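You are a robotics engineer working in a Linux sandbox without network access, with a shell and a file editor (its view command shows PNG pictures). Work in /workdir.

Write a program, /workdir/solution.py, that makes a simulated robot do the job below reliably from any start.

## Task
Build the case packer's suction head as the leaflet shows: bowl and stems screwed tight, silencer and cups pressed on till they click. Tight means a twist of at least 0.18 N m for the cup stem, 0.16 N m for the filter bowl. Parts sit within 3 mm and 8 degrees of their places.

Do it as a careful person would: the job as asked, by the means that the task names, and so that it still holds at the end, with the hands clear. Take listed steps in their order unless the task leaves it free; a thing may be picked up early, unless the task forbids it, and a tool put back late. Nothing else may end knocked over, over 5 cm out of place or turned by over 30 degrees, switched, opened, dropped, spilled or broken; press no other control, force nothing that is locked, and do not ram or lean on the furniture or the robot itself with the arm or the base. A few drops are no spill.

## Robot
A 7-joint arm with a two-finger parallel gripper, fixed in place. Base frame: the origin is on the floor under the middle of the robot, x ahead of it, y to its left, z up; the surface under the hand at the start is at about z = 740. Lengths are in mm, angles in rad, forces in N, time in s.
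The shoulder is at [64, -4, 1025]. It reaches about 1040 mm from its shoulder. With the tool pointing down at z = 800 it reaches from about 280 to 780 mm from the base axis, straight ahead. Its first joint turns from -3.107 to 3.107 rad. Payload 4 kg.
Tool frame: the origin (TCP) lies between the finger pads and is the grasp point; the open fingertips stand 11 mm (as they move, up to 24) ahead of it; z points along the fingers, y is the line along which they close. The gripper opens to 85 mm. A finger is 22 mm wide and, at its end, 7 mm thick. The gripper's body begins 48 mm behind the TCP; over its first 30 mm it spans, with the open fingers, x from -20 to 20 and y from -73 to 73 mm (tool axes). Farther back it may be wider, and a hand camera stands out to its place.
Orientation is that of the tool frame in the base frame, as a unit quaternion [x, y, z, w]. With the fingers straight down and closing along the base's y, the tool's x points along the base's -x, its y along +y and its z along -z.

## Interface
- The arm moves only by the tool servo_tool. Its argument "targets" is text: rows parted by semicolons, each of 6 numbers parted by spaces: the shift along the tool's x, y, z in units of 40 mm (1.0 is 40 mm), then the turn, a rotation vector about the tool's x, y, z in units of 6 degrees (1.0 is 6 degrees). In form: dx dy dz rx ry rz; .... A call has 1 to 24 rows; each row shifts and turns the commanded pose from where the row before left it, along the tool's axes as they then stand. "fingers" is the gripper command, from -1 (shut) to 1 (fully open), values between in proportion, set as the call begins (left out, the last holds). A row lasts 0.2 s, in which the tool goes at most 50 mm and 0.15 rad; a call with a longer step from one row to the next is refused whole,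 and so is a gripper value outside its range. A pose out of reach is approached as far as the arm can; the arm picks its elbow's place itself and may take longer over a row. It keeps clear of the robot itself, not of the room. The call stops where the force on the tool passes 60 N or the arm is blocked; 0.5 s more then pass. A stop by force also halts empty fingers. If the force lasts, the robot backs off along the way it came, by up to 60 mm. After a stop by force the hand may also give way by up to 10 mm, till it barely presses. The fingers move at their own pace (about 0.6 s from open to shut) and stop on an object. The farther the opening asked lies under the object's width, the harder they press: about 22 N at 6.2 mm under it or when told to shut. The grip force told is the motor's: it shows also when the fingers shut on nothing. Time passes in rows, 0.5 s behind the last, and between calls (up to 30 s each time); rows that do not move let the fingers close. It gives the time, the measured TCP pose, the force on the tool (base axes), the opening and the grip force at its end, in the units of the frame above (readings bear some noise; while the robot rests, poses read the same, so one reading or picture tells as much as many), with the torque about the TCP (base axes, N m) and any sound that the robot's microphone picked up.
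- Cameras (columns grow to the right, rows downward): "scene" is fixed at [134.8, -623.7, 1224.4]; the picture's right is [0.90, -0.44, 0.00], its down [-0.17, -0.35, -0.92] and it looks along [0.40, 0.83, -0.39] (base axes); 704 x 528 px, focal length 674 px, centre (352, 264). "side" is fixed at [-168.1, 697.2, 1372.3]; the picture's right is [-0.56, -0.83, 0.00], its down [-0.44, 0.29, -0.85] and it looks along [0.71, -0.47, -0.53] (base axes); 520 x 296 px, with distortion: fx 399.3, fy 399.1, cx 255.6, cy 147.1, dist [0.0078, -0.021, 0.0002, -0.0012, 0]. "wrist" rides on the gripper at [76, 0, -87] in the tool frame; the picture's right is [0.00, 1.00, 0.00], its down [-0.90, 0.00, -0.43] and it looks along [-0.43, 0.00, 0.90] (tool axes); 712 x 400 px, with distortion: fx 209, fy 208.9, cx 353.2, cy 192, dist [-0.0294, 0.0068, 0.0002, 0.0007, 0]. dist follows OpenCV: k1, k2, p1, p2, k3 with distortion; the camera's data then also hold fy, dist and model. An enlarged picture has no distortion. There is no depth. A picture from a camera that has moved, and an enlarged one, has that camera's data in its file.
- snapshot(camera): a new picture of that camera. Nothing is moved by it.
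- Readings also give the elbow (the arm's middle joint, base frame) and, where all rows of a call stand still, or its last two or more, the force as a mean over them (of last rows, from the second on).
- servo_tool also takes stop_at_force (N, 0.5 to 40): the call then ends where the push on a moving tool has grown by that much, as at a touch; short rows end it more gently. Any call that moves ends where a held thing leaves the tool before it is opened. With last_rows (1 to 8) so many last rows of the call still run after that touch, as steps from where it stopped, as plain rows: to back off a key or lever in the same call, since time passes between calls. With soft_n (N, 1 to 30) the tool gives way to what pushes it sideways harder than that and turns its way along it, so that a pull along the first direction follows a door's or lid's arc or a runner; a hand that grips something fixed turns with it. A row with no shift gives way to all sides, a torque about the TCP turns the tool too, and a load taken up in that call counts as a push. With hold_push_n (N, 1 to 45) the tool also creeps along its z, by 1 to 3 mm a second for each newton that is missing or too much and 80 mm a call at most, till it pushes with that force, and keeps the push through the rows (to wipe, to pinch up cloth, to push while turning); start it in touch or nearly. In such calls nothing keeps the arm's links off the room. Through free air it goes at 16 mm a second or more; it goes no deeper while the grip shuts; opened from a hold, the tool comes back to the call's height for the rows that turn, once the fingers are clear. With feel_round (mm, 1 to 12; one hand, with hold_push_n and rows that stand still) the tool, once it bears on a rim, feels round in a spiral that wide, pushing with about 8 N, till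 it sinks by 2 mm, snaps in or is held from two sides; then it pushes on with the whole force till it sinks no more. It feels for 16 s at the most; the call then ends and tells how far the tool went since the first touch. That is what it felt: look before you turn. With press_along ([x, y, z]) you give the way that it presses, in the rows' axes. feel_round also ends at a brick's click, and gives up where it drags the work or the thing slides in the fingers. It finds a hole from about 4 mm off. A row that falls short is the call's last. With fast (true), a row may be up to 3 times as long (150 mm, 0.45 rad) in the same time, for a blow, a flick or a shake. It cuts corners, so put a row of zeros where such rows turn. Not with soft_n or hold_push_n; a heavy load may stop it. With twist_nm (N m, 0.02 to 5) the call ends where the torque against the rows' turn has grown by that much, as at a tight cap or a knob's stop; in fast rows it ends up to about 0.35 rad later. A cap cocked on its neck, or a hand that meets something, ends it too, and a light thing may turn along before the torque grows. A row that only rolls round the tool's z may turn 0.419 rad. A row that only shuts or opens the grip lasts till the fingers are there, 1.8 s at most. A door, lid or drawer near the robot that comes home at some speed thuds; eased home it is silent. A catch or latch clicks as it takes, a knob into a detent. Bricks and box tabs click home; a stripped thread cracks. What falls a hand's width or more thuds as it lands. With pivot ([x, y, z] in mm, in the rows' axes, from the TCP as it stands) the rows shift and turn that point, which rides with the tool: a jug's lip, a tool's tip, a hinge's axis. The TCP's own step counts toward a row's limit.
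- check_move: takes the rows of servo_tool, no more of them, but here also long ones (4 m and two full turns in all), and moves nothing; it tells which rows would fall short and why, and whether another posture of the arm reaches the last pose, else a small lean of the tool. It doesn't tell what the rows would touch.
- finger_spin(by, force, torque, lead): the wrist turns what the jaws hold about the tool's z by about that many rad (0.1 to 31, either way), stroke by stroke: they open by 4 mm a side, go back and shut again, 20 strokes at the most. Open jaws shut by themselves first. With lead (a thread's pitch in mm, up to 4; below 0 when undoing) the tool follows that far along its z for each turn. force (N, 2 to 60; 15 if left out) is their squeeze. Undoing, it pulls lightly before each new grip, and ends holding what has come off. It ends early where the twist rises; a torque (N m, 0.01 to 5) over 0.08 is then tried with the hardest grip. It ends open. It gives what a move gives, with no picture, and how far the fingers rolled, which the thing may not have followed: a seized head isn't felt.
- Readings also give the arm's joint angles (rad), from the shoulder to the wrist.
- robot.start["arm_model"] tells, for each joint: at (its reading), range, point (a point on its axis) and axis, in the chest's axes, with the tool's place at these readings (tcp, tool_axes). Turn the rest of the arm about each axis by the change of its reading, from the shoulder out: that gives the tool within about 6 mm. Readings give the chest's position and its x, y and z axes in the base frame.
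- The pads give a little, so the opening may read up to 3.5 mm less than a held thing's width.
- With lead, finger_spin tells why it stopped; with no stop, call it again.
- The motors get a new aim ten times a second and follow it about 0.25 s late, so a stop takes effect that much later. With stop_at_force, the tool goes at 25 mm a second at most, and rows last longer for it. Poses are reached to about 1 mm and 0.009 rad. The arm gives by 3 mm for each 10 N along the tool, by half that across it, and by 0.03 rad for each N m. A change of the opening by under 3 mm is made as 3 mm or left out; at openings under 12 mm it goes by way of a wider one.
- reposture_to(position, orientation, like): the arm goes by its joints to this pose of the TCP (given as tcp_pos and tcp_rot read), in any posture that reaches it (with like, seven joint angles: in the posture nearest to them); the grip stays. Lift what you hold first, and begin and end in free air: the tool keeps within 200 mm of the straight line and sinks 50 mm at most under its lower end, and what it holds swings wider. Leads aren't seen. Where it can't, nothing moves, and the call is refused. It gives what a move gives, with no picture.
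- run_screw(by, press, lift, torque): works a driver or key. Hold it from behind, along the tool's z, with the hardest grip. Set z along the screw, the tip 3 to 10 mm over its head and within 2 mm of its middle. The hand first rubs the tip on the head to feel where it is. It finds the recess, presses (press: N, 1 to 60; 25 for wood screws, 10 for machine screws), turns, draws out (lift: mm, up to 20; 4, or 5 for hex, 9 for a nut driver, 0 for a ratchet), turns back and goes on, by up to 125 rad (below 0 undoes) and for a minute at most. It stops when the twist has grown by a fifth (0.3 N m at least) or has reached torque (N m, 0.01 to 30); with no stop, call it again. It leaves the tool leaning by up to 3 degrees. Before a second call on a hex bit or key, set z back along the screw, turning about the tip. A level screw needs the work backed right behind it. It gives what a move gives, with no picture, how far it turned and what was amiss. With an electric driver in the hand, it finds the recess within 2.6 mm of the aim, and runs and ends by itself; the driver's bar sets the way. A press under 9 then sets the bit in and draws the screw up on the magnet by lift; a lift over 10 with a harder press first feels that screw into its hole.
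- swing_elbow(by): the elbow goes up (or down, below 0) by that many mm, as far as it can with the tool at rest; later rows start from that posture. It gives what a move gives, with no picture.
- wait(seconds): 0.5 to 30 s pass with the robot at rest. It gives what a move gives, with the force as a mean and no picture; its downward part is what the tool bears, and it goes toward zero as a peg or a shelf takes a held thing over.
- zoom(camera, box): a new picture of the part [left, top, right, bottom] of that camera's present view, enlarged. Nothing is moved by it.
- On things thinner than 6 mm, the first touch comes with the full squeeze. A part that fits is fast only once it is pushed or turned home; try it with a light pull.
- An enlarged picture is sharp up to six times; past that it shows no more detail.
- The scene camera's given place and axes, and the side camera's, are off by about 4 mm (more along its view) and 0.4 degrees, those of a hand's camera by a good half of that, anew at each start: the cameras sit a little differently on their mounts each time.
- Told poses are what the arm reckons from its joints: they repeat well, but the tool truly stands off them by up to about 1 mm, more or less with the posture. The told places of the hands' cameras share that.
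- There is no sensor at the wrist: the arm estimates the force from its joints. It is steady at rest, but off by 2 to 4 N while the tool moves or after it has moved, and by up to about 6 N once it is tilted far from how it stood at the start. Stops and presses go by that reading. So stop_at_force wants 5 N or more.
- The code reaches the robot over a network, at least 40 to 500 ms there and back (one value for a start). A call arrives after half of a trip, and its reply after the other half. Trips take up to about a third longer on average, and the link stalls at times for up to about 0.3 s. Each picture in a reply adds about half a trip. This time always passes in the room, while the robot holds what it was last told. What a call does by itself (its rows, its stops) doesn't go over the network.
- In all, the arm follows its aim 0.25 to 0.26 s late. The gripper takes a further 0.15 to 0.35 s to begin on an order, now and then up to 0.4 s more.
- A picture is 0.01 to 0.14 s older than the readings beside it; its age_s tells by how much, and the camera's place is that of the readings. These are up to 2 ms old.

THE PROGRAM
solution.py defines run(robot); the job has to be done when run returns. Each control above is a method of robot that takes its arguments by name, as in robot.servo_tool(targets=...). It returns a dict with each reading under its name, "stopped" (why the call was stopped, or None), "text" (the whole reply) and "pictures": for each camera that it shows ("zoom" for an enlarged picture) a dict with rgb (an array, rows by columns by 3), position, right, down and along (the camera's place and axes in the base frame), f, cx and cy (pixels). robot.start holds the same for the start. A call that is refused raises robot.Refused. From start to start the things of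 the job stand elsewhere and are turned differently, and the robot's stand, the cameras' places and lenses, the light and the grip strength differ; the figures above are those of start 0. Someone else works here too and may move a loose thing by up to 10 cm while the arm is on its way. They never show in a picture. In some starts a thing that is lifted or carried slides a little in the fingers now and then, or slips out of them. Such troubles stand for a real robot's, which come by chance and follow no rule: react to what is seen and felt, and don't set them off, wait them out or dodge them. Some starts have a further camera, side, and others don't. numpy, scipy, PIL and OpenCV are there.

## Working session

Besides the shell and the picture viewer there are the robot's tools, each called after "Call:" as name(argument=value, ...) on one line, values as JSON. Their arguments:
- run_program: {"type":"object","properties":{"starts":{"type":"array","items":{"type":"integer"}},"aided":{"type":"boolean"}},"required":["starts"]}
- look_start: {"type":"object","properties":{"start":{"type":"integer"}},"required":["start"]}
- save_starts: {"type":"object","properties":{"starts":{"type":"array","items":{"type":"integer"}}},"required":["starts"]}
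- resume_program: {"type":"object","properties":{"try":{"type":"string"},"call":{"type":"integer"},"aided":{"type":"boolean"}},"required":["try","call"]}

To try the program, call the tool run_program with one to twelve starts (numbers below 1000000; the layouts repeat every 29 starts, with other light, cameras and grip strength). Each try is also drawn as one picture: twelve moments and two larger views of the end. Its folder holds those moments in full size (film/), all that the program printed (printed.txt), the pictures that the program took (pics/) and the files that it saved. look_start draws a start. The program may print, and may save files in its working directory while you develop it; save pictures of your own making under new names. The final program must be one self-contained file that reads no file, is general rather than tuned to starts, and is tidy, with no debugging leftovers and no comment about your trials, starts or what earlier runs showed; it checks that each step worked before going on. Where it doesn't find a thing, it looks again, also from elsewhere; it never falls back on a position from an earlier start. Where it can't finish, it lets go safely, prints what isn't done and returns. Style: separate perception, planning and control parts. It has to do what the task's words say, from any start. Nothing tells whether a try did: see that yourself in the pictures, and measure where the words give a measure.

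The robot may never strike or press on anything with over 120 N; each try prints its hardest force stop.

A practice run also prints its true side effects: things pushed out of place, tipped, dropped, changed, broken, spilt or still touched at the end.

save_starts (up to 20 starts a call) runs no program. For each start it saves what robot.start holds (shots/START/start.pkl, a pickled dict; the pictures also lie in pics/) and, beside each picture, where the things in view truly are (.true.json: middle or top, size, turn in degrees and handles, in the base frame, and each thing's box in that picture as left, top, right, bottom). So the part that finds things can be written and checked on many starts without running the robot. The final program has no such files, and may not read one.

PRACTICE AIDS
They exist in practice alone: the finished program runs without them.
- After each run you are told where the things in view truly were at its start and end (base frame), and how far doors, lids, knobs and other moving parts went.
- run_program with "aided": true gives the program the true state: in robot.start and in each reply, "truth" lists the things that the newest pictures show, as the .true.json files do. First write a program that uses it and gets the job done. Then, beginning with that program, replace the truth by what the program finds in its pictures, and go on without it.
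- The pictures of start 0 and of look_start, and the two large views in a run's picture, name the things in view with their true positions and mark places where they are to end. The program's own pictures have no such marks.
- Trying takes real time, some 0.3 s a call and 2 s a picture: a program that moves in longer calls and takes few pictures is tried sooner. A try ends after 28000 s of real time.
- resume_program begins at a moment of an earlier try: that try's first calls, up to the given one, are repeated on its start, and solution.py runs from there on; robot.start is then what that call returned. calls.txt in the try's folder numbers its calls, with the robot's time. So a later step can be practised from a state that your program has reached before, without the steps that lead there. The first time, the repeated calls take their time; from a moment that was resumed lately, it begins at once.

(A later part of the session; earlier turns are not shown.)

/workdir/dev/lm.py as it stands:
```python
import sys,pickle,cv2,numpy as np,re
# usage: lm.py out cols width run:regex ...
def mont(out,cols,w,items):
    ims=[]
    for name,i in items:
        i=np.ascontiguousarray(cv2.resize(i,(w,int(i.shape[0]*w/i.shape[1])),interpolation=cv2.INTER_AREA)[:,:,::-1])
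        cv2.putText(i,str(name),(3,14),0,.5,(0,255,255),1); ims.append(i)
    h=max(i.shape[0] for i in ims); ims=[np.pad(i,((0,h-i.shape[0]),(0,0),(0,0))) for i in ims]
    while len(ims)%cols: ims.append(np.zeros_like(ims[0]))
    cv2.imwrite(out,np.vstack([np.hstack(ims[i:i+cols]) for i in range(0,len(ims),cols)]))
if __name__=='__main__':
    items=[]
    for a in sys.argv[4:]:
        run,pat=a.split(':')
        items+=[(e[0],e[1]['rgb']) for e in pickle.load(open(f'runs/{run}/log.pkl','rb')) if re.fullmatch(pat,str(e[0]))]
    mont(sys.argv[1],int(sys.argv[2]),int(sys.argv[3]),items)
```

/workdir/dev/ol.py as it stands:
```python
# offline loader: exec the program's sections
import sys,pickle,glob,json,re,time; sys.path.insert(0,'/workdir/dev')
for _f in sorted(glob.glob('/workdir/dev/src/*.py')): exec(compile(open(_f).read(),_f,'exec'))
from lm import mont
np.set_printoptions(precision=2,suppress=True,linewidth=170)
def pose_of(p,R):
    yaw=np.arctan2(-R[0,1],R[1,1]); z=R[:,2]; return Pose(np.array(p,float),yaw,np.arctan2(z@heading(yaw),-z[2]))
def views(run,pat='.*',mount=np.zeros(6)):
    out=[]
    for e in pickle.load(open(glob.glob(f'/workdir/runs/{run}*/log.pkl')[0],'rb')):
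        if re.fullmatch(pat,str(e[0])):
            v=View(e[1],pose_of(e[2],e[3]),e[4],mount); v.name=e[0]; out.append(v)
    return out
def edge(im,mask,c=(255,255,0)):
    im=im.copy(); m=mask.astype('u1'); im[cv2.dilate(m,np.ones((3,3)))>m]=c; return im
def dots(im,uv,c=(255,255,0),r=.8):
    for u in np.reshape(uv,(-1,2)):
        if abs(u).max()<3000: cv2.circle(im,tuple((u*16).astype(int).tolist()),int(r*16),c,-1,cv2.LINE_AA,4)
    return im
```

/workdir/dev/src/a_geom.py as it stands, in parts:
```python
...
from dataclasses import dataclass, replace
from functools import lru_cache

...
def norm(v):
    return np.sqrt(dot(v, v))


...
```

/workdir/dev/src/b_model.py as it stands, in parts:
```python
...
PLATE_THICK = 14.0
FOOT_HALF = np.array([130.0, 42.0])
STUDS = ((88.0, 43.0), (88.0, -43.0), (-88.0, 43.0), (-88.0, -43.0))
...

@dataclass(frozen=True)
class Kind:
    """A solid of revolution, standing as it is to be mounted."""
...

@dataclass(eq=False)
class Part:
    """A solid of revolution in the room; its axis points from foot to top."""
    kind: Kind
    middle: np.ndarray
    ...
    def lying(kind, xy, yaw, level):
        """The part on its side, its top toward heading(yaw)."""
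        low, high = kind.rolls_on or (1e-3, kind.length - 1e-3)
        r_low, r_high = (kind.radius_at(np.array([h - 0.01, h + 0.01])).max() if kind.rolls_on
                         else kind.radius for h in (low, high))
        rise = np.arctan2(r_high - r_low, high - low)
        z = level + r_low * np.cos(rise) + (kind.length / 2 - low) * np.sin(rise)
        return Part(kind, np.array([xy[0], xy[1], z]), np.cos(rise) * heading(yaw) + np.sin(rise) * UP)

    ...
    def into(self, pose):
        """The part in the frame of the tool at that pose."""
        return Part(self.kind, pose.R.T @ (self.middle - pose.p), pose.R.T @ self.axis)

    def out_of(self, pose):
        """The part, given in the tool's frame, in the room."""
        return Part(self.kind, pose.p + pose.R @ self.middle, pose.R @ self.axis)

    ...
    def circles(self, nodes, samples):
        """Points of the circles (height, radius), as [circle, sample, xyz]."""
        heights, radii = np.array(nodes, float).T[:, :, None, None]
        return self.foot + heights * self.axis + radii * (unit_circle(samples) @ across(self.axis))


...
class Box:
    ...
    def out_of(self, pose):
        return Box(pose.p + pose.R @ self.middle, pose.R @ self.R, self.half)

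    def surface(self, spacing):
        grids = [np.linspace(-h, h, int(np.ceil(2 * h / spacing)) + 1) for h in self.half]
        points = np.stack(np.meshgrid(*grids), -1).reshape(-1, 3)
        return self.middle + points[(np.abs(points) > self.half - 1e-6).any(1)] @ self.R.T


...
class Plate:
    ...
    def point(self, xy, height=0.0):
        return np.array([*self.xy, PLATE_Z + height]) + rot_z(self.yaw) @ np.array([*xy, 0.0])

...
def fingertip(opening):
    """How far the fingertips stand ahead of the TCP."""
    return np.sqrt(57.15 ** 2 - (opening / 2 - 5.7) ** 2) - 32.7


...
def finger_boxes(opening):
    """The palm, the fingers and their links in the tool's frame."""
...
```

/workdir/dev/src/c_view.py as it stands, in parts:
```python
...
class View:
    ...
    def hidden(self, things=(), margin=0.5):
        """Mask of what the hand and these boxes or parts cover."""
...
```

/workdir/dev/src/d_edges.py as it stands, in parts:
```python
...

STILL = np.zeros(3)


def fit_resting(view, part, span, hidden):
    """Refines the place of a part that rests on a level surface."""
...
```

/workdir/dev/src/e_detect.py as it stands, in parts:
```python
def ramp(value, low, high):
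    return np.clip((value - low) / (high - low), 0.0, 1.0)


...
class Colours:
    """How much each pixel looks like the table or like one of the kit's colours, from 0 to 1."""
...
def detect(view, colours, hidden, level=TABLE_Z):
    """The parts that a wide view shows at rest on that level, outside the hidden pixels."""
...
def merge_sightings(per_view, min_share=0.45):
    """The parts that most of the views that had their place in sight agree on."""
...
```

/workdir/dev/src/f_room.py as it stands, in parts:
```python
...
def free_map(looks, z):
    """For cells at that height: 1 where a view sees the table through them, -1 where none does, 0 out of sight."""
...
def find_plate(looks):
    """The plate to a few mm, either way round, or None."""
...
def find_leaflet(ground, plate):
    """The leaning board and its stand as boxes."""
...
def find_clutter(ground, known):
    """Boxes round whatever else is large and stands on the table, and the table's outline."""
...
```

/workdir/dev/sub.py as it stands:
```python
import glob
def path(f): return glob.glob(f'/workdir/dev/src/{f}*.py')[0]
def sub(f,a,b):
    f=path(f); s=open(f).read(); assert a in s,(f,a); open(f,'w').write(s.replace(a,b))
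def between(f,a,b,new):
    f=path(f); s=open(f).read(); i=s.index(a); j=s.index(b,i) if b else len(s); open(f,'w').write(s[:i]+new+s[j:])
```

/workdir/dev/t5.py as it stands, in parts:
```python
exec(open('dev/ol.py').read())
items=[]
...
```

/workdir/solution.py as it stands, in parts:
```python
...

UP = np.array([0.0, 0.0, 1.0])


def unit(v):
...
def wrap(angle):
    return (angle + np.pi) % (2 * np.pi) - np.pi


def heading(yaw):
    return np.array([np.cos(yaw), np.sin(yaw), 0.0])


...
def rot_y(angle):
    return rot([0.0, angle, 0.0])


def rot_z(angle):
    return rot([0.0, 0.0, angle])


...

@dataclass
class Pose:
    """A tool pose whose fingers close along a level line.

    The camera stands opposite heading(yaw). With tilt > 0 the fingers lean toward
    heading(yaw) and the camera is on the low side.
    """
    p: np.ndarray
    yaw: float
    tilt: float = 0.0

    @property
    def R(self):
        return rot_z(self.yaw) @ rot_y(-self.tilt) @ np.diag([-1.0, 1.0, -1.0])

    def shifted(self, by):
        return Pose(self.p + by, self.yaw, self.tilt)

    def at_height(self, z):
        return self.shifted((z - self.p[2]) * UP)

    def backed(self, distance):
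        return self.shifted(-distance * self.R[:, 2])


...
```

```bash
cd /workdir
cat > dev/src/g_plan.py <<'EOF'
# ======================================================================================
# Planning
# ======================================================================================


@dataclass(frozen=True)
class Handling:
    """How a kind of part is gripped."""
    width: float        # the opening that the fingers read on it
    height: float       # where on the standing part the pads bear
    overlap: float      # how far the fingertips reach past that place
    lying_height: float  # the same on the lying part
    squeeze: float = 0.0  # the opening to ask for


HANDLING = {
    ELEMENT: Handling(23.4, 29.0, 9.0, 20.0),
    BOWL: Handling(45.2, 25.0, 11.0, 24.0),
    SILENCER: Handling(18.0, 25.0, 9.0, 20.0),
    RING: Handling(23.5, 6.0, 4.5, 4.0),
    STEM: Handling(25.6, 14.0, 8.5, 15.0),
    STRAINER: Handling(12.0, 15.5, 5.0, 10.0),
    CUP: Handling(38.0, 33.0, 9.0, 27.0, squeeze=36.0),
}
TIP_CLEARANCE = 1.5
MAX_TILT = np.radians(62)
MAX_ROLL = 1.75


@lru_cache(maxsize=None)
def hand_points(opening):
    return np.vstack([box.surface(6.0 if box.half[0] < 12 else 10.0) for box in finger_boxes(opening)]
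                     + [box.surface(17.0) for box in BODY_BOXES])


def wrist_of(pose):
    return pose.p - WRIST_TO_TCP * pose.R[:, 2] - SHOULDER


def easy_yaw(point):
    """The yaw that leaves the last joint in the middle of its range: the camera on the far side."""
    return np.pi + np.arctan2(point[1] - SHOULDER[1], point[0] - SHOULDER[0])


def roll_of(pose):
    return wrap(pose.yaw - easy_yaw(SHOULDER + wrist_of(pose)))


def joints_for(pose):
    """The joint angles with the elbow straight up, or None out of the arm's range."""
    wrist = wrist_of(pose)
    cosine = (wrist @ wrist - UPPER_ARM ** 2 - FOREARM ** 2) / (2 * UPPER_ARM * FOREARM)
    if abs(cosine) > 1:
        return None
    base, elbow = np.arctan2(wrist[1], wrist[0]), np.arccos(cosine)
    shoulder = (np.arctan2(norm(wrist[:2]), wrist[2])
                - np.arctan2(FOREARM * np.sin(elbow), UPPER_ARM + FOREARM * cosine))
    hand = (rot_z(base) @ rot_y(shoulder + elbow)).T @ pose.R @ rot_z(np.pi)
    swivel, bend = -np.arctan2(hand[1, 2], hand[0, 2]), np.arccos(np.clip(hand[2, 2], -1, 1))
    roll = -np.arctan2(hand[2, 1], -hand[2, 0])
    if abs(swivel) > np.pi / 2:
        swivel, bend, roll = wrap(swivel + np.pi), -bend, wrap(roll + np.pi)
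    return np.array([base, shoulder, 0.0, elbow, swivel, bend, roll])


def reachable(pose):
    joints = joints_for(pose)
    return (WRIST_RANGE[0] < norm(wrist_of(pose)) < WRIST_RANGE[1] and abs(roll_of(pose)) < MAX_ROLL
            and abs(joints[5]) < WRIST_BEND_LIMIT and abs(joints[6]) < 2.6)


def strain(pose):
    """A cost that grows as the arm nears being stretched or folded."""
    distance = norm(wrist_of(pose))
    return float(ramp(distance, WRIST_RANGE[1] - 35, WRIST_RANGE[1]) + ramp(-distance, -WRIST_RANGE[0] - 25, -WRIST_RANGE[0]))


class Room:
    """What the robot knows of the table and the things on it."""

    def __init__(self, plate, furniture, table):
        self.plate, self.furniture, self.table = plate, furniture, table
        self.loose, self.mounted = [], []

    @property
    def fixed(self):
        return self.plate.boxes + self.plate.fittings + self.furniture + self.mounted

    def on_table(self, point, margin):
        return cv2.pointPolygonTest(self.table, (float(point[0]), float(point[1])), True) > margin

    def level_under(self, part):
        return PLATE_Z if part.bottom > PLATE_Z - 10 else TABLE_Z

    def gap(self, points, without=(), enough=25.0):
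        """The least distance from the points to anything but the table, at most `enough`."""
        points = points[np.argsort(points[:, 2])]
        low, high = points.min(0), points.max(0)
        for thing in self.fixed + self.loose:
            extent = (np.abs(thing.R) @ thing.half if isinstance(thing, Box)
                      else np.abs(thing.axis) * thing.kind.length / 2 + thing.kind.radius)
            reach = extent + max(enough, 0.0)
            if (thing.middle + reach > low).all() and (thing.middle - reach < high).all() and thing not in without:
                near = points[:np.searchsorted(points[:, 2], thing.middle[2] + reach[2]) + 1]
                enough = min(enough, thing.distance(near).min())
        return enough

    def hand_gap(self, pose, opening, held=None, without=(), enough=25.0):
        """The room left round the hand and what it holds (given in the tool's frame)."""
        points = hand_points(round(opening))
        behind_pads = points[points[:, 2] < fingertip(opening) - 30]
        enough = min(enough, pose.p[2] + (behind_pads @ pose.R[2]).min() - TABLE_Z)
        if held is not None:
            points = np.vstack([points, held.circles(held.kind.profile, 12).reshape(-1, 3)])
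        return self.gap(pose.p + points @ pose.R.T, without, enough)


@dataclass
class Pick:
    """A way to take a part. `lean` is what the tool's tilt must be to set it down as wanted."""
    part: Part
    yaw: float
    tilt: float
    lean: float
    endwise: bool = False
    slack: float = 16.0

    @property
    def width(self):
        return self.part.kind.length if self.endwise else HANDLING[self.part.kind].width

    @property
    def opening(self):
        return min((self.part.kind.length if self.endwise else 2 * self.part.kind.radius) + self.slack, WIDE_OPEN)

    @property
    def ready_to_mount(self):
        return self.part.upright and self.tilt == 0.0

    @property
    def grasp(self):
        """The pose at which the pads cover the place to hold while their low corner stays clear."""
        part, how = self.part, HANDLING[self.part.kind]
        sin, cos = abs(np.sin(self.tilt)), np.cos(self.tilt)
        if part.lies:
            height, overlap = part.kind.length / 2 if self.endwise else how.lying_height, 7.0
        else:
            height, overlap = how.height if part.upright else part.kind.length / 2, how.overlap
        spare = part.at(height)[2] - part.bottom - TIP_CLEARANCE
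        share = min(1.0, spare / (overlap * cos + PAD_HALF * sin))
        overlap, inset = share * overlap, share * PAD_HALF
        if part.lies and self.lean != self.tilt:
            height = max(height, overlap * sin + (2 * PAD_HALF - inset) * cos + 2.0)
        x, _, z = Pose(STILL, self.yaw, self.tilt).R.T
        return Pose(part.at(height) - (fingertip(self.width) - overlap) * z
                    + np.sign(self.tilt) * (inset - PAD_HALF) * x, self.yaw, self.tilt)

    @property
    def standoff(self):
        """The pose from which the camera sees the whole part beyond the fingertips."""
        grasp = self.grasp
        held = self.part.into(grasp)
        nearest = held.circles(held.kind.profile, 12)[..., 2].min()
        return grasp.backed(fingertip(self.opening) - nearest + 16.0)


def pick_options(part):
    """All ways to take the part, each with a cost for the moves that it leaves to be done."""
    tilts = np.radians([0, 12, -12, 24, -24, 36, -36, 45, -45, 54, -54, 61, -61])
    if not part.lies:
        for yaw in easy_yaw(part.middle) + np.radians(np.arange(-105, 106, 15)):
            for tilt in tilts:
                if part.upright:
                    yield (0.0 if tilt == 0 else 4.0 + abs(tilt)), Pick(part, yaw, tilt, tilt)
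                else:
                    yield 12.0 + abs(tilt), Pick(part, yaw, tilt, tilt)
                    if abs(tilt) > 0.5:
                        yield 8.0, Pick(part, yaw, tilt, tilt - np.sign(tilt) * (np.pi / 2 + lying_rise(part.kind)))
        return
    for way in [part] + ([replace(part, axis=-part.axis)] if part.kind.reversible else []):
        for sign in (1, -1):
            yaw = way.yaw + (0.0 if sign > 0 else np.pi)
            for tilt in tilts:
                lean = tilt + sign * (np.pi / 2 - np.arcsin(way.axis[2]))
                if abs(lean) < MAX_TILT:
                    yield 4.0 + 2 * abs(tilt - lean * 0 + sign * 0.7), Pick(way, yaw, tilt, lean)
                for skew in (0.0, 0.35, -0.35):
                    yield 8.0 + abs(tilt) + 5 * abs(skew), Pick(way, yaw + skew, tilt, tilt)
                    if part.kind is not CUP:
                        yield 9.0 + abs(tilt) + 6 * abs(skew), Pick(way, yaw + np.pi / 2 + skew, tilt, tilt, True)


def lying_rise(kind):
    return np.arcsin(Part.lying(kind, (0.0, 0.0), 0.0, 0.0).axis[2])


def cheapest(options, price):
    """The option with the least sum of its own cost and its price, which is never below zero."""
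    best, best_total = None, np.inf
    for cost, option in sorted(options, key=lambda entry: entry[0]):
        if cost >= best_total:
            break
        total = cost + price(option)
        if total < best_total:
            best, best_total = option, total
    return best, best_total


def crowding(gap, ample, least):
    """The price of passing things this closely."""
    return np.inf if gap < least else 7.0 * (max(ample - gap, 0.0) / ample) ** 2


def plan_pick(room, part, shunned=()):
    """The best way to take the part, and its cost; shunned are poses that the arm failed to reach."""
    def price(pick):
        grasp, standoff = pick.grasp, pick.standoff
        gap = 9.0
        for pose, opening in ((grasp, pick.opening), (standoff, pick.opening), (grasp.backed(15.0), pick.opening),
                              (grasp.shifted(25 * UP), pick.width)):
            gap = room.hand_gap(pose, opening, without=[part] + support, enough=gap)
            if gap < 0.5:
                break
        return crowding(gap, 9.0, 0.5)

    support = [room.plate.slab] if room.level_under(part) == PLATE_Z else []
    options = []
    for cost, pick in pick_options(part):
        grasp = pick.grasp
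        if all(reachable(pose) for pose in (grasp, pick.standoff)) and not is_among(grasp, shunned):
            cost += 0.3 * abs(roll_of(grasp)) + strain(grasp)
            options += [(cost, pick), (cost + 0.8, replace(pick, slack=8.0))]
    return cheapest(options, price)


def is_among(pose, others):
    return any(abs(wrap(pose.yaw - other.yaw)) < 0.2 and abs(pose.tilt - other.tilt) < 0.1
               and norm((pose.p - other.p)[:2]) < 70 for other in others)


def plan_set_down(room, held, width, lean, start, shunned=()):
    """The pose that rests the held part on a free spot where it is easy to take again."""
    def price(pose):
        gap = 20.0
        for step, opening in ((pose, width + 14), (pose.shifted(35 * UP), width), (pose.backed(50.0), width + 14)):
            gap = room.hand_gap(step, opening, enough=gap)
        return crowding(gap, 20.0, 4.0)

    options = []
    for radius in np.arange(380.0, 700.0, 35.0):
        for azimuth in np.radians(np.arange(-54, 55, 4.5)):
            spot = radius * heading(azimuth) + (TABLE_Z + 15) * UP
            free = room.gap(np.array([spot, spot + 25 * UP]), enough=110.0)
            if free < 45 or not room.on_table(spot, 90):
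                continue
            for roll in (0.0, 0.6, -0.6, 1.2, -1.2):
                pose = Pose(spot, easy_yaw(spot) + roll, lean)
                resting = held.out_of(pose)
                pose = pose.shifted(np.r_[(spot - resting.middle)[:2], TABLE_Z - resting.bottom])
                if all(map(reachable, (pose, pose.shifted(60 * UP), pose.backed(50.0)))) and not is_among(pose, shunned):
                    way = norm(spot - start.p) + norm(spot[:2] - room.plate.xy)
                    options.append((way / 400 + (110 - free) / 25 + abs(roll) + 2 * strain(pose), pose))
    return cheapest(options, price)[0]


def plan_mount(room, seated, held, opening, without):
    """The pose, straight from above, that puts the held part where it is to sit."""
    def price(pose):
        return crowding(room.hand_gap(pose, opening, without=without + [room.plate.slab], enough=10.0), 10.0, -3.0)

    options = []
    for roll in np.radians(np.arange(-90, 91, 15)):
        pose = Pose(seated.foot, easy_yaw(seated.foot) + roll)
        pose = pose.shifted(seated.foot - held.out_of(pose).foot)
        if reachable(pose) and reachable(pose.shifted(60 * UP)):
            options.append((0.5 * abs(roll), pose))
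    return cheapest(options, price)[0]


def sweep(start, goal):
    """Poses a row apart that swing the wrist round the arm's base from start to goal."""
    def polar(pose):
        wrist = wrist_of(pose)
        return np.array([norm(wrist[:2]), np.arctan2(wrist[1], wrist[0]), pose.p[2], roll_of(pose), pose.tilt])

    def pose_at(share):
        radius, azimuth, z, roll, tilt = first + share * (last - first)
        pose = Pose(SHOULDER + radius * heading(azimuth), np.pi + azimuth + roll, tilt)
        return pose.shifted(WRIST_TO_TCP * pose.R[:, 2]).at_height(z)

    first, last = polar(start), polar(goal)
    rough = [pose_at(share) for share in np.linspace(0, 1, 9)]
    count = 8 * max(max(norm(b.p - a.p) / 45, np.hypot(b.yaw - a.yaw, b.tilt - a.tilt) / 0.135)
                    for a, b in zip(rough, rough[1:]))
    return [pose_at(share) for share in np.linspace(0, 1, int(count) + 2)[1:]]


def plan_route(room, start, goal, opening, held=None):
    """Up, across and down to the goal, no higher than it takes to pass over everything."""
    best_gap, best = -np.inf, None
    lowest = max(start.p[2], goal.p[2])
    for z in [lowest] + [z for z in np.arange(800.0, 1020.0, 30.0) if z > lowest + 10]:
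        ends = [pose if pose.p[2] > 960 and z == lowest else within_reach(pose.at_height(z)) for pose in (start, goal)]
        routes = [sweep(*ends)]
        if z > 900:
            middle = routes[0][len(routes[0]) // 2]
            drawn_in = within_reach(middle, 420.0)
            routes.append(sweep(ends[0], drawn_in) + sweep(drawn_in, ends[1]))
        for across_way in routes:
            gap = 22.0
            if norm((goal.p - start.p)[:2]) > 12 or abs(wrap(goal.yaw - start.yaw)) + abs(goal.tilt - start.tilt) > 0.1:
                for pose in across_way[:-1] or across_way:
                    gap = room.hand_gap(pose, opening, held, enough=gap)
                    if held is not None:
                        gap = min(gap, held.out_of(pose).bottom - TABLE_Z)
                    if gap <= best_gap:
                        break
            if gap > best_gap:
                best_gap, best = gap, [ends[0]] + across_way + [goal]
            if best_gap >= 22.0:
                return best
    return best


def within_reach(pose, limit=WRIST_RANGE[1] + 3):
    """The pose, moved toward or away from the arm's base if the wrist would be out of range."""
    wrist = wrist_of(pose)
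    low, high = (np.sqrt(max(distance ** 2 - wrist[2] ** 2, 0.0)) for distance in (WRIST_RANGE[0] - 6, limit))
    radius = norm(wrist[:2])
    return pose.shifted((np.clip(radius, low, high) / radius - 1) * wrist * (1, 1, 0))


def camera_at(position, yaw, tilt=0.0):
    """The tool pose that puts the camera there."""
    pose = Pose(np.asarray(position, float), yaw, tilt)
    return pose.shifted(-pose.R @ CAMERA_IN_TOOL)


def survey_poses(start, staggered=False):
    """Two arcs of views over the table, beginning on the side where the hand is."""
    side = 1.0 if start.p[1] > 0 else -1.0
    arcs = (((430.0, -8, (62, 31, 0, -31, -62)), (725.0, -27, (-50, -30, -10, 10, 30, 50))) if not staggered else
            ((330.0, -4, (48, 16, -16, -48)), (600.0, -10, (-60, -40, -20, 0, 20, 40, 60)),
             (760.0, -32, (40, 20, 0, -20, -40))))
    spots = [(radius * heading(side * np.radians(azimuth)) + 1090 * UP, np.radians(tilt))
             for radius, tilt, azimuths in arcs for azimuth in azimuths]
    return [within_reach(camera_at(spot, easy_yaw(spot), tilt)) for spot, tilt in spots]


def calibration_poses(plate):
    """Views of the plate from two heights and all round, the camera always over the plate."""
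    poses = []
    for roll, height in ((-90, 235), (-45, 160), (0, 235), (45, 160), (90, 235)):
        yaw = easy_yaw(plate.point((0.0, 0.0))) + np.radians(roll)
        behind = -0.45 * PLATE_HALF * heading(yaw - plate.yaw)[:2]
        poses.append(within_reach(camera_at(plate.point(behind, height), yaw)))
    return poses


def plan_looks(room, point):
    """Poses for wide views of a place from two sides."""
    poses = []
    for roll in (0.55, -0.55):
        options = []
        for height in (270.0, 320.0):
            for tilt in np.radians([-10, -22, -34]):
                for back in (0.0, 70.0, 140.0):
                    yaw = easy_yaw(point) + roll
                    spot = np.array([*point[:2], TABLE_Z + height]) + (back - 30) * heading(yaw)
                    pose = camera_at(spot, yaw, tilt)
                    if reachable(pose):
                        options.append((height / 100 + abs(tilt + back / 300 + 0.15) * 3 + back / 70, pose))
        best = cheapest(options, lambda pose: crowding(room.hand_gap(pose, WIDE_OPEN), 25.0, 15.0))[0]
        poses += [best] if best else []
    return poses


EOF
python3 - <<'EOF'
import sys; sys.path.insert(0,'dev'); from sub import *
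sub('g','abs(tilt - lean * 0 + sign * 0.7)','abs(abs(tilt) - 0.7)')
between('b','@dataclass\nclass Plate','    xy: np','''@dataclass(eq=False)
class Plate:
    """The manifold plate; heading(yaw) points to the end that has the collar."""
''')
sub('b','''    @property
    def slab''','''    @cached_property
    def slab''')
sub('b','''    @property
    def boxes''','''    @cached_property
    def boxes''')
sub('b','''    @property
    def fittings''','''    @cached_property
    def fittings''')
sub('a','import lru_cache','import cached_property, lru_cache')
sub('a','''    @property
    def R(self):
        return rot_z(self.yaw) @ rot_y(-self.tilt) @ np.diag([-1.0, 1.0, -1.0])''','''    @cached_property
    def R(self):
        return rot_z(self.yaw) @ rot_y(np.pi - self.tilt)''')
sub('a','@dataclass\nclass Pose','@dataclass(eq=False)\nclass Pose')
sub('a','UP = np.array([0.0, 0.0, 1.0])\n','UP = np.array([0.0, 0.0, 1.0])\nSTILL = np.zeros(3)\n')
sub('d','STILL = np.zeros(3)\n\n\n','')
sub('b','@dataclass(frozen=True)\nclass Kind','@dataclass(frozen=True, eq=False)\nclass Kind')
sub('b','''    @property
    def radius(self)''','''    @cached_property
    def radius(self)''')
sub('b','FOOT_HALF = np.array([130.0, 42.0])','FOOT_HALF = np.array([135.0, 42.0])')
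sub('b','"""The part on its side','"""The part on its side')
EOF
cat > dev/t7.py <<'EOF'
exec(open('dev/ol.py').read())
def room_of(run):
    V=views(run,r's\d+'); looks=[(v,Colours(v)) for v in V]
    plate=find_plate(looks); ground=free_map(looks,TABLE_Z); leaf=find_leaflet(ground,plate); clut,hull=find_clutter(ground,plate.boxes+leaf)
    room=Room(plate,leaf+clut,hull); per=[]
    for v,c in looks:
        hid=c.hand|v.hidden(room.fixed,4); per.append((v,hid,[s for s in detect(v,c,hid) if room.on_table(s.part.middle,15)]))
    room.loose=merge_sightings(per); return room
for run in sys.argv[1:]:
    room=room_of(run); print(run, [bool(reachable(p)) for p in survey_poses(Pose(np.ones(3),0))+survey_poses(Pose(np.ones(3),0),True)+calibration_poses(room.plate)])
    for p in list(room.loose):
        t=time.time(); k,c=plan_pick(room,p); s=''
        if k:
            s='cost %.1f roll %4.0f tilt %3.0f lean %3.0f end %d slack %2d gap %.1f'%(c,np.degrees(roll_of(k.grasp)),np.degrees(k.tilt),np.degrees(k.lean),k.endwise,k.slack,room.hand_gap(k.grasp,k.opening,without=[p]))
            if not k.ready_to_mount:
                i=room.loose.index(p); room.loose.remove(p); held=k.part.into(k.grasp); d=plan_set_down(room,held,k.width,k.lean,k.grasp)
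                s+=' -> %s %s'%(d and d.p.round(),d and held.out_of(d).axis)
                if d: r=plan_route(room,k.grasp.shifted(30*UP),d.shifted(30*UP),k.width,held); s+=' z %.0f n %d'%(r[1].p[2],len(r))
                room.loose.insert(i,p)
        if not k or c>.5: print('  %-8s'%p.kind.name.split()[-1],p.middle[:2].round(),s,'%.1fs'%(time.time()-t))
EOF
python3 dev/t7.py 012_start1 012_start5 012_start7
```

```text
012_start1 [True, True, True, True, True, True, True, True, True, True, True, True, True, True, True, True, True, True, True, True, True, True, True, True, True, True, True, True, True, True, True, True]
  stem     [575. 162.] cost 5.3 roll   82 tilt -36 lean  57 end 0 slack 16 gap 6.0 -> None None 1.0s
  cup      [ 732. -441.] cost 4.4 roll    0 tilt -24 lean -24 end 0 slack 16 gap 25.0 -> [ 445. -323.  786.] [ 0. -0.  1.] z 816 n 9 0.4s
  element  [777. -91.] cost 4.2 roll    0 tilt -12 lean -12 end 0 slack 16 gap 22.4 -> [ 425. -138.  784.] [-0.  0.  1.] z 890 n 11 0.4s
  cup      [ 678. -334.] cost 0.5 roll    0 tilt   0 lean   0 end 0 slack 16 gap 9.2 0.1s
  stem     [460.  61.] cost 8.1 roll  -28 tilt   0 lean   0 end 0 slack 16 gap 22.6 -> [ 413. -100.  770.] [-0.96  0.27 -0.04] z 830 n 6 0.4s
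  silencer [ 571. -524.] cost 4.5 roll  -68 tilt -36 lean  54 end 0 slack 16 gap 25.0 -> None None 0.9s
  stem     [440. 124.] cost 4.4 roll   44 tilt  36 lean -57 end 0 slack 16 gap 22.3 -> [434. 325. 764.] [-0. -0.  1.] z 830 n 18 0.3s
  stem     [511. -11.] cost 8.0 roll    1 tilt   0 lean   0 end 0 slack 16 gap 25.0 -> [454. -72. 770.] [-0.98  0.18 -0.04] z 800 n 5 0.4s
012_start5 [True, True, True, True, True, True, True, True, True, True, True, True, True, True, True, True, True, True, True, True, True, True, True, True, True, True, True, True, True, True, True, True]
  cup      [ 734. -445.] cost 4.4 roll    0 tilt -24 lean -24 end 0 slack 16 gap 25.0 -> [ 524. -447.  786.] [-0.  0.  1.] z 816 n 7 0.3s
  strainer [ 687. -555.] cost 4.6 roll   -0 tilt -36 lean -36 end 0 slack 16 gap 25.0 -> [ 520. -443.  771.] [-0.  0.  1.] z 801 n 7 0.3s
  stem     [673. -44.] cost 4.4 roll  -52 tilt -45 lean  48 end 0 slack 16 gap 9.0 -> [393. -31. 766.] [-0.  0.  1.] z 830 n 15 0.9s
  stem     [642.  47.] cost 4.6 roll  -83 tilt -36 lean  57 end 0 slack 16 gap 12.1 -> None None 0.9s
  ring     [ 683. -111.] cost 7.3 roll   14 tilt  12 lean  12 end 0 slack 16 gap 3.3 -> [370. -89. 767.] [0. 0. 1.] z 860 n 10 0.8s
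  strainer [ 684. -266.] cost 6.9 roll   15 tilt   0 lean   0 end 0 slack  8 gap 0.6 0.5s
  cup      [ 594. -662.] cost 4.6 roll    0 tilt -36 lean -36 end 0 slack 16 gap 25.0 -> [ 523. -446.  784.] [-0.  0.  1.] z 814 n 8 0.3s
  strainer [ 787. -585.] cost 4.9 roll    0 tilt -54 lean -54 end 0 slack 16 gap 19.0 -> [ 517. -440.  767.] [ 0. -0.  1.] z 830 n 9 0.3s
  stem     [382. 176.] cost 4.5 roll   65 tilt  36 lean -57 end 0 slack 16 gap 25.0 -> [606. 308. 764.] [-0.  0.  1.] z 830 n 19 0.3s
  stem     [414. 102.] cost 8.1 roll   23 tilt   0 lean   0 end 0 slack 16 gap 18.1 -> [424.  33. 770.] [-0.99 -0.09 -0.04] z 800 n 7 0.4s
  silencer [ 481. -319.] cost 6.2 roll  -61 tilt -36 lean  54 end 0 slack  8 gap 5.7 -> None None 0.9s
012_start7 [True, True, True, True, True, True, True, True, True, True, True, True, True, True, True, True, True, True, True, True, True, True, True, True, True, True, True, True, True, True, True, True]
  ring     [ 772. -211.] cost 4.2 roll    0 tilt -12 lean -12 end 0 slack 16 gap 21.7 -> [ 471. -113.  767.] [-0. -0.  1.] z 860 n 10 0.4s
  ring     [778.   5.] cost 0.9 roll    0 tilt   0 lean   0 end 0 slack 16 gap 20.3 0.1s
  stem     [832. 201.] cost 4.2 roll  -19 tilt -36 lean  57 end 0 slack 16 gap 25.0 -> None None 1.3s
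  stem     [704. 227.] cost 4.6 roll   85 tilt  36 lean -57 end 0 slack 16 gap 25.0 -> [518. 441. 764.] [-0.  0.  1.] z 830 n 18 0.4s
  stem     [537. 321.] cost 4.5 roll  -71 tilt -36 lean  57 end 0 slack 16 gap 25.0 -> None None 1.1s
  strainer [ 746. -167.] cost 0.6 roll   15 tilt   0 lean   0 end 0 slack 16 gap 12.2 0.1s
  stem     [862. 103.] cost 10.7 roll  -60 tilt -36 lean -36 end 0 slack 16 gap 24.8 -> [462. -96. 767.] [ 0.34 -0.94 -0.04] z 860 n 13 0.3s
  silencer [ 674. -626.] cost 9.9 roll   21 tilt -45 lean -45 end 1 slack 16 gap 22.9 -> [ 383. -284.  765.] [-0.11 -0.99 -0.  ] z 830 n 13 0.3s
```

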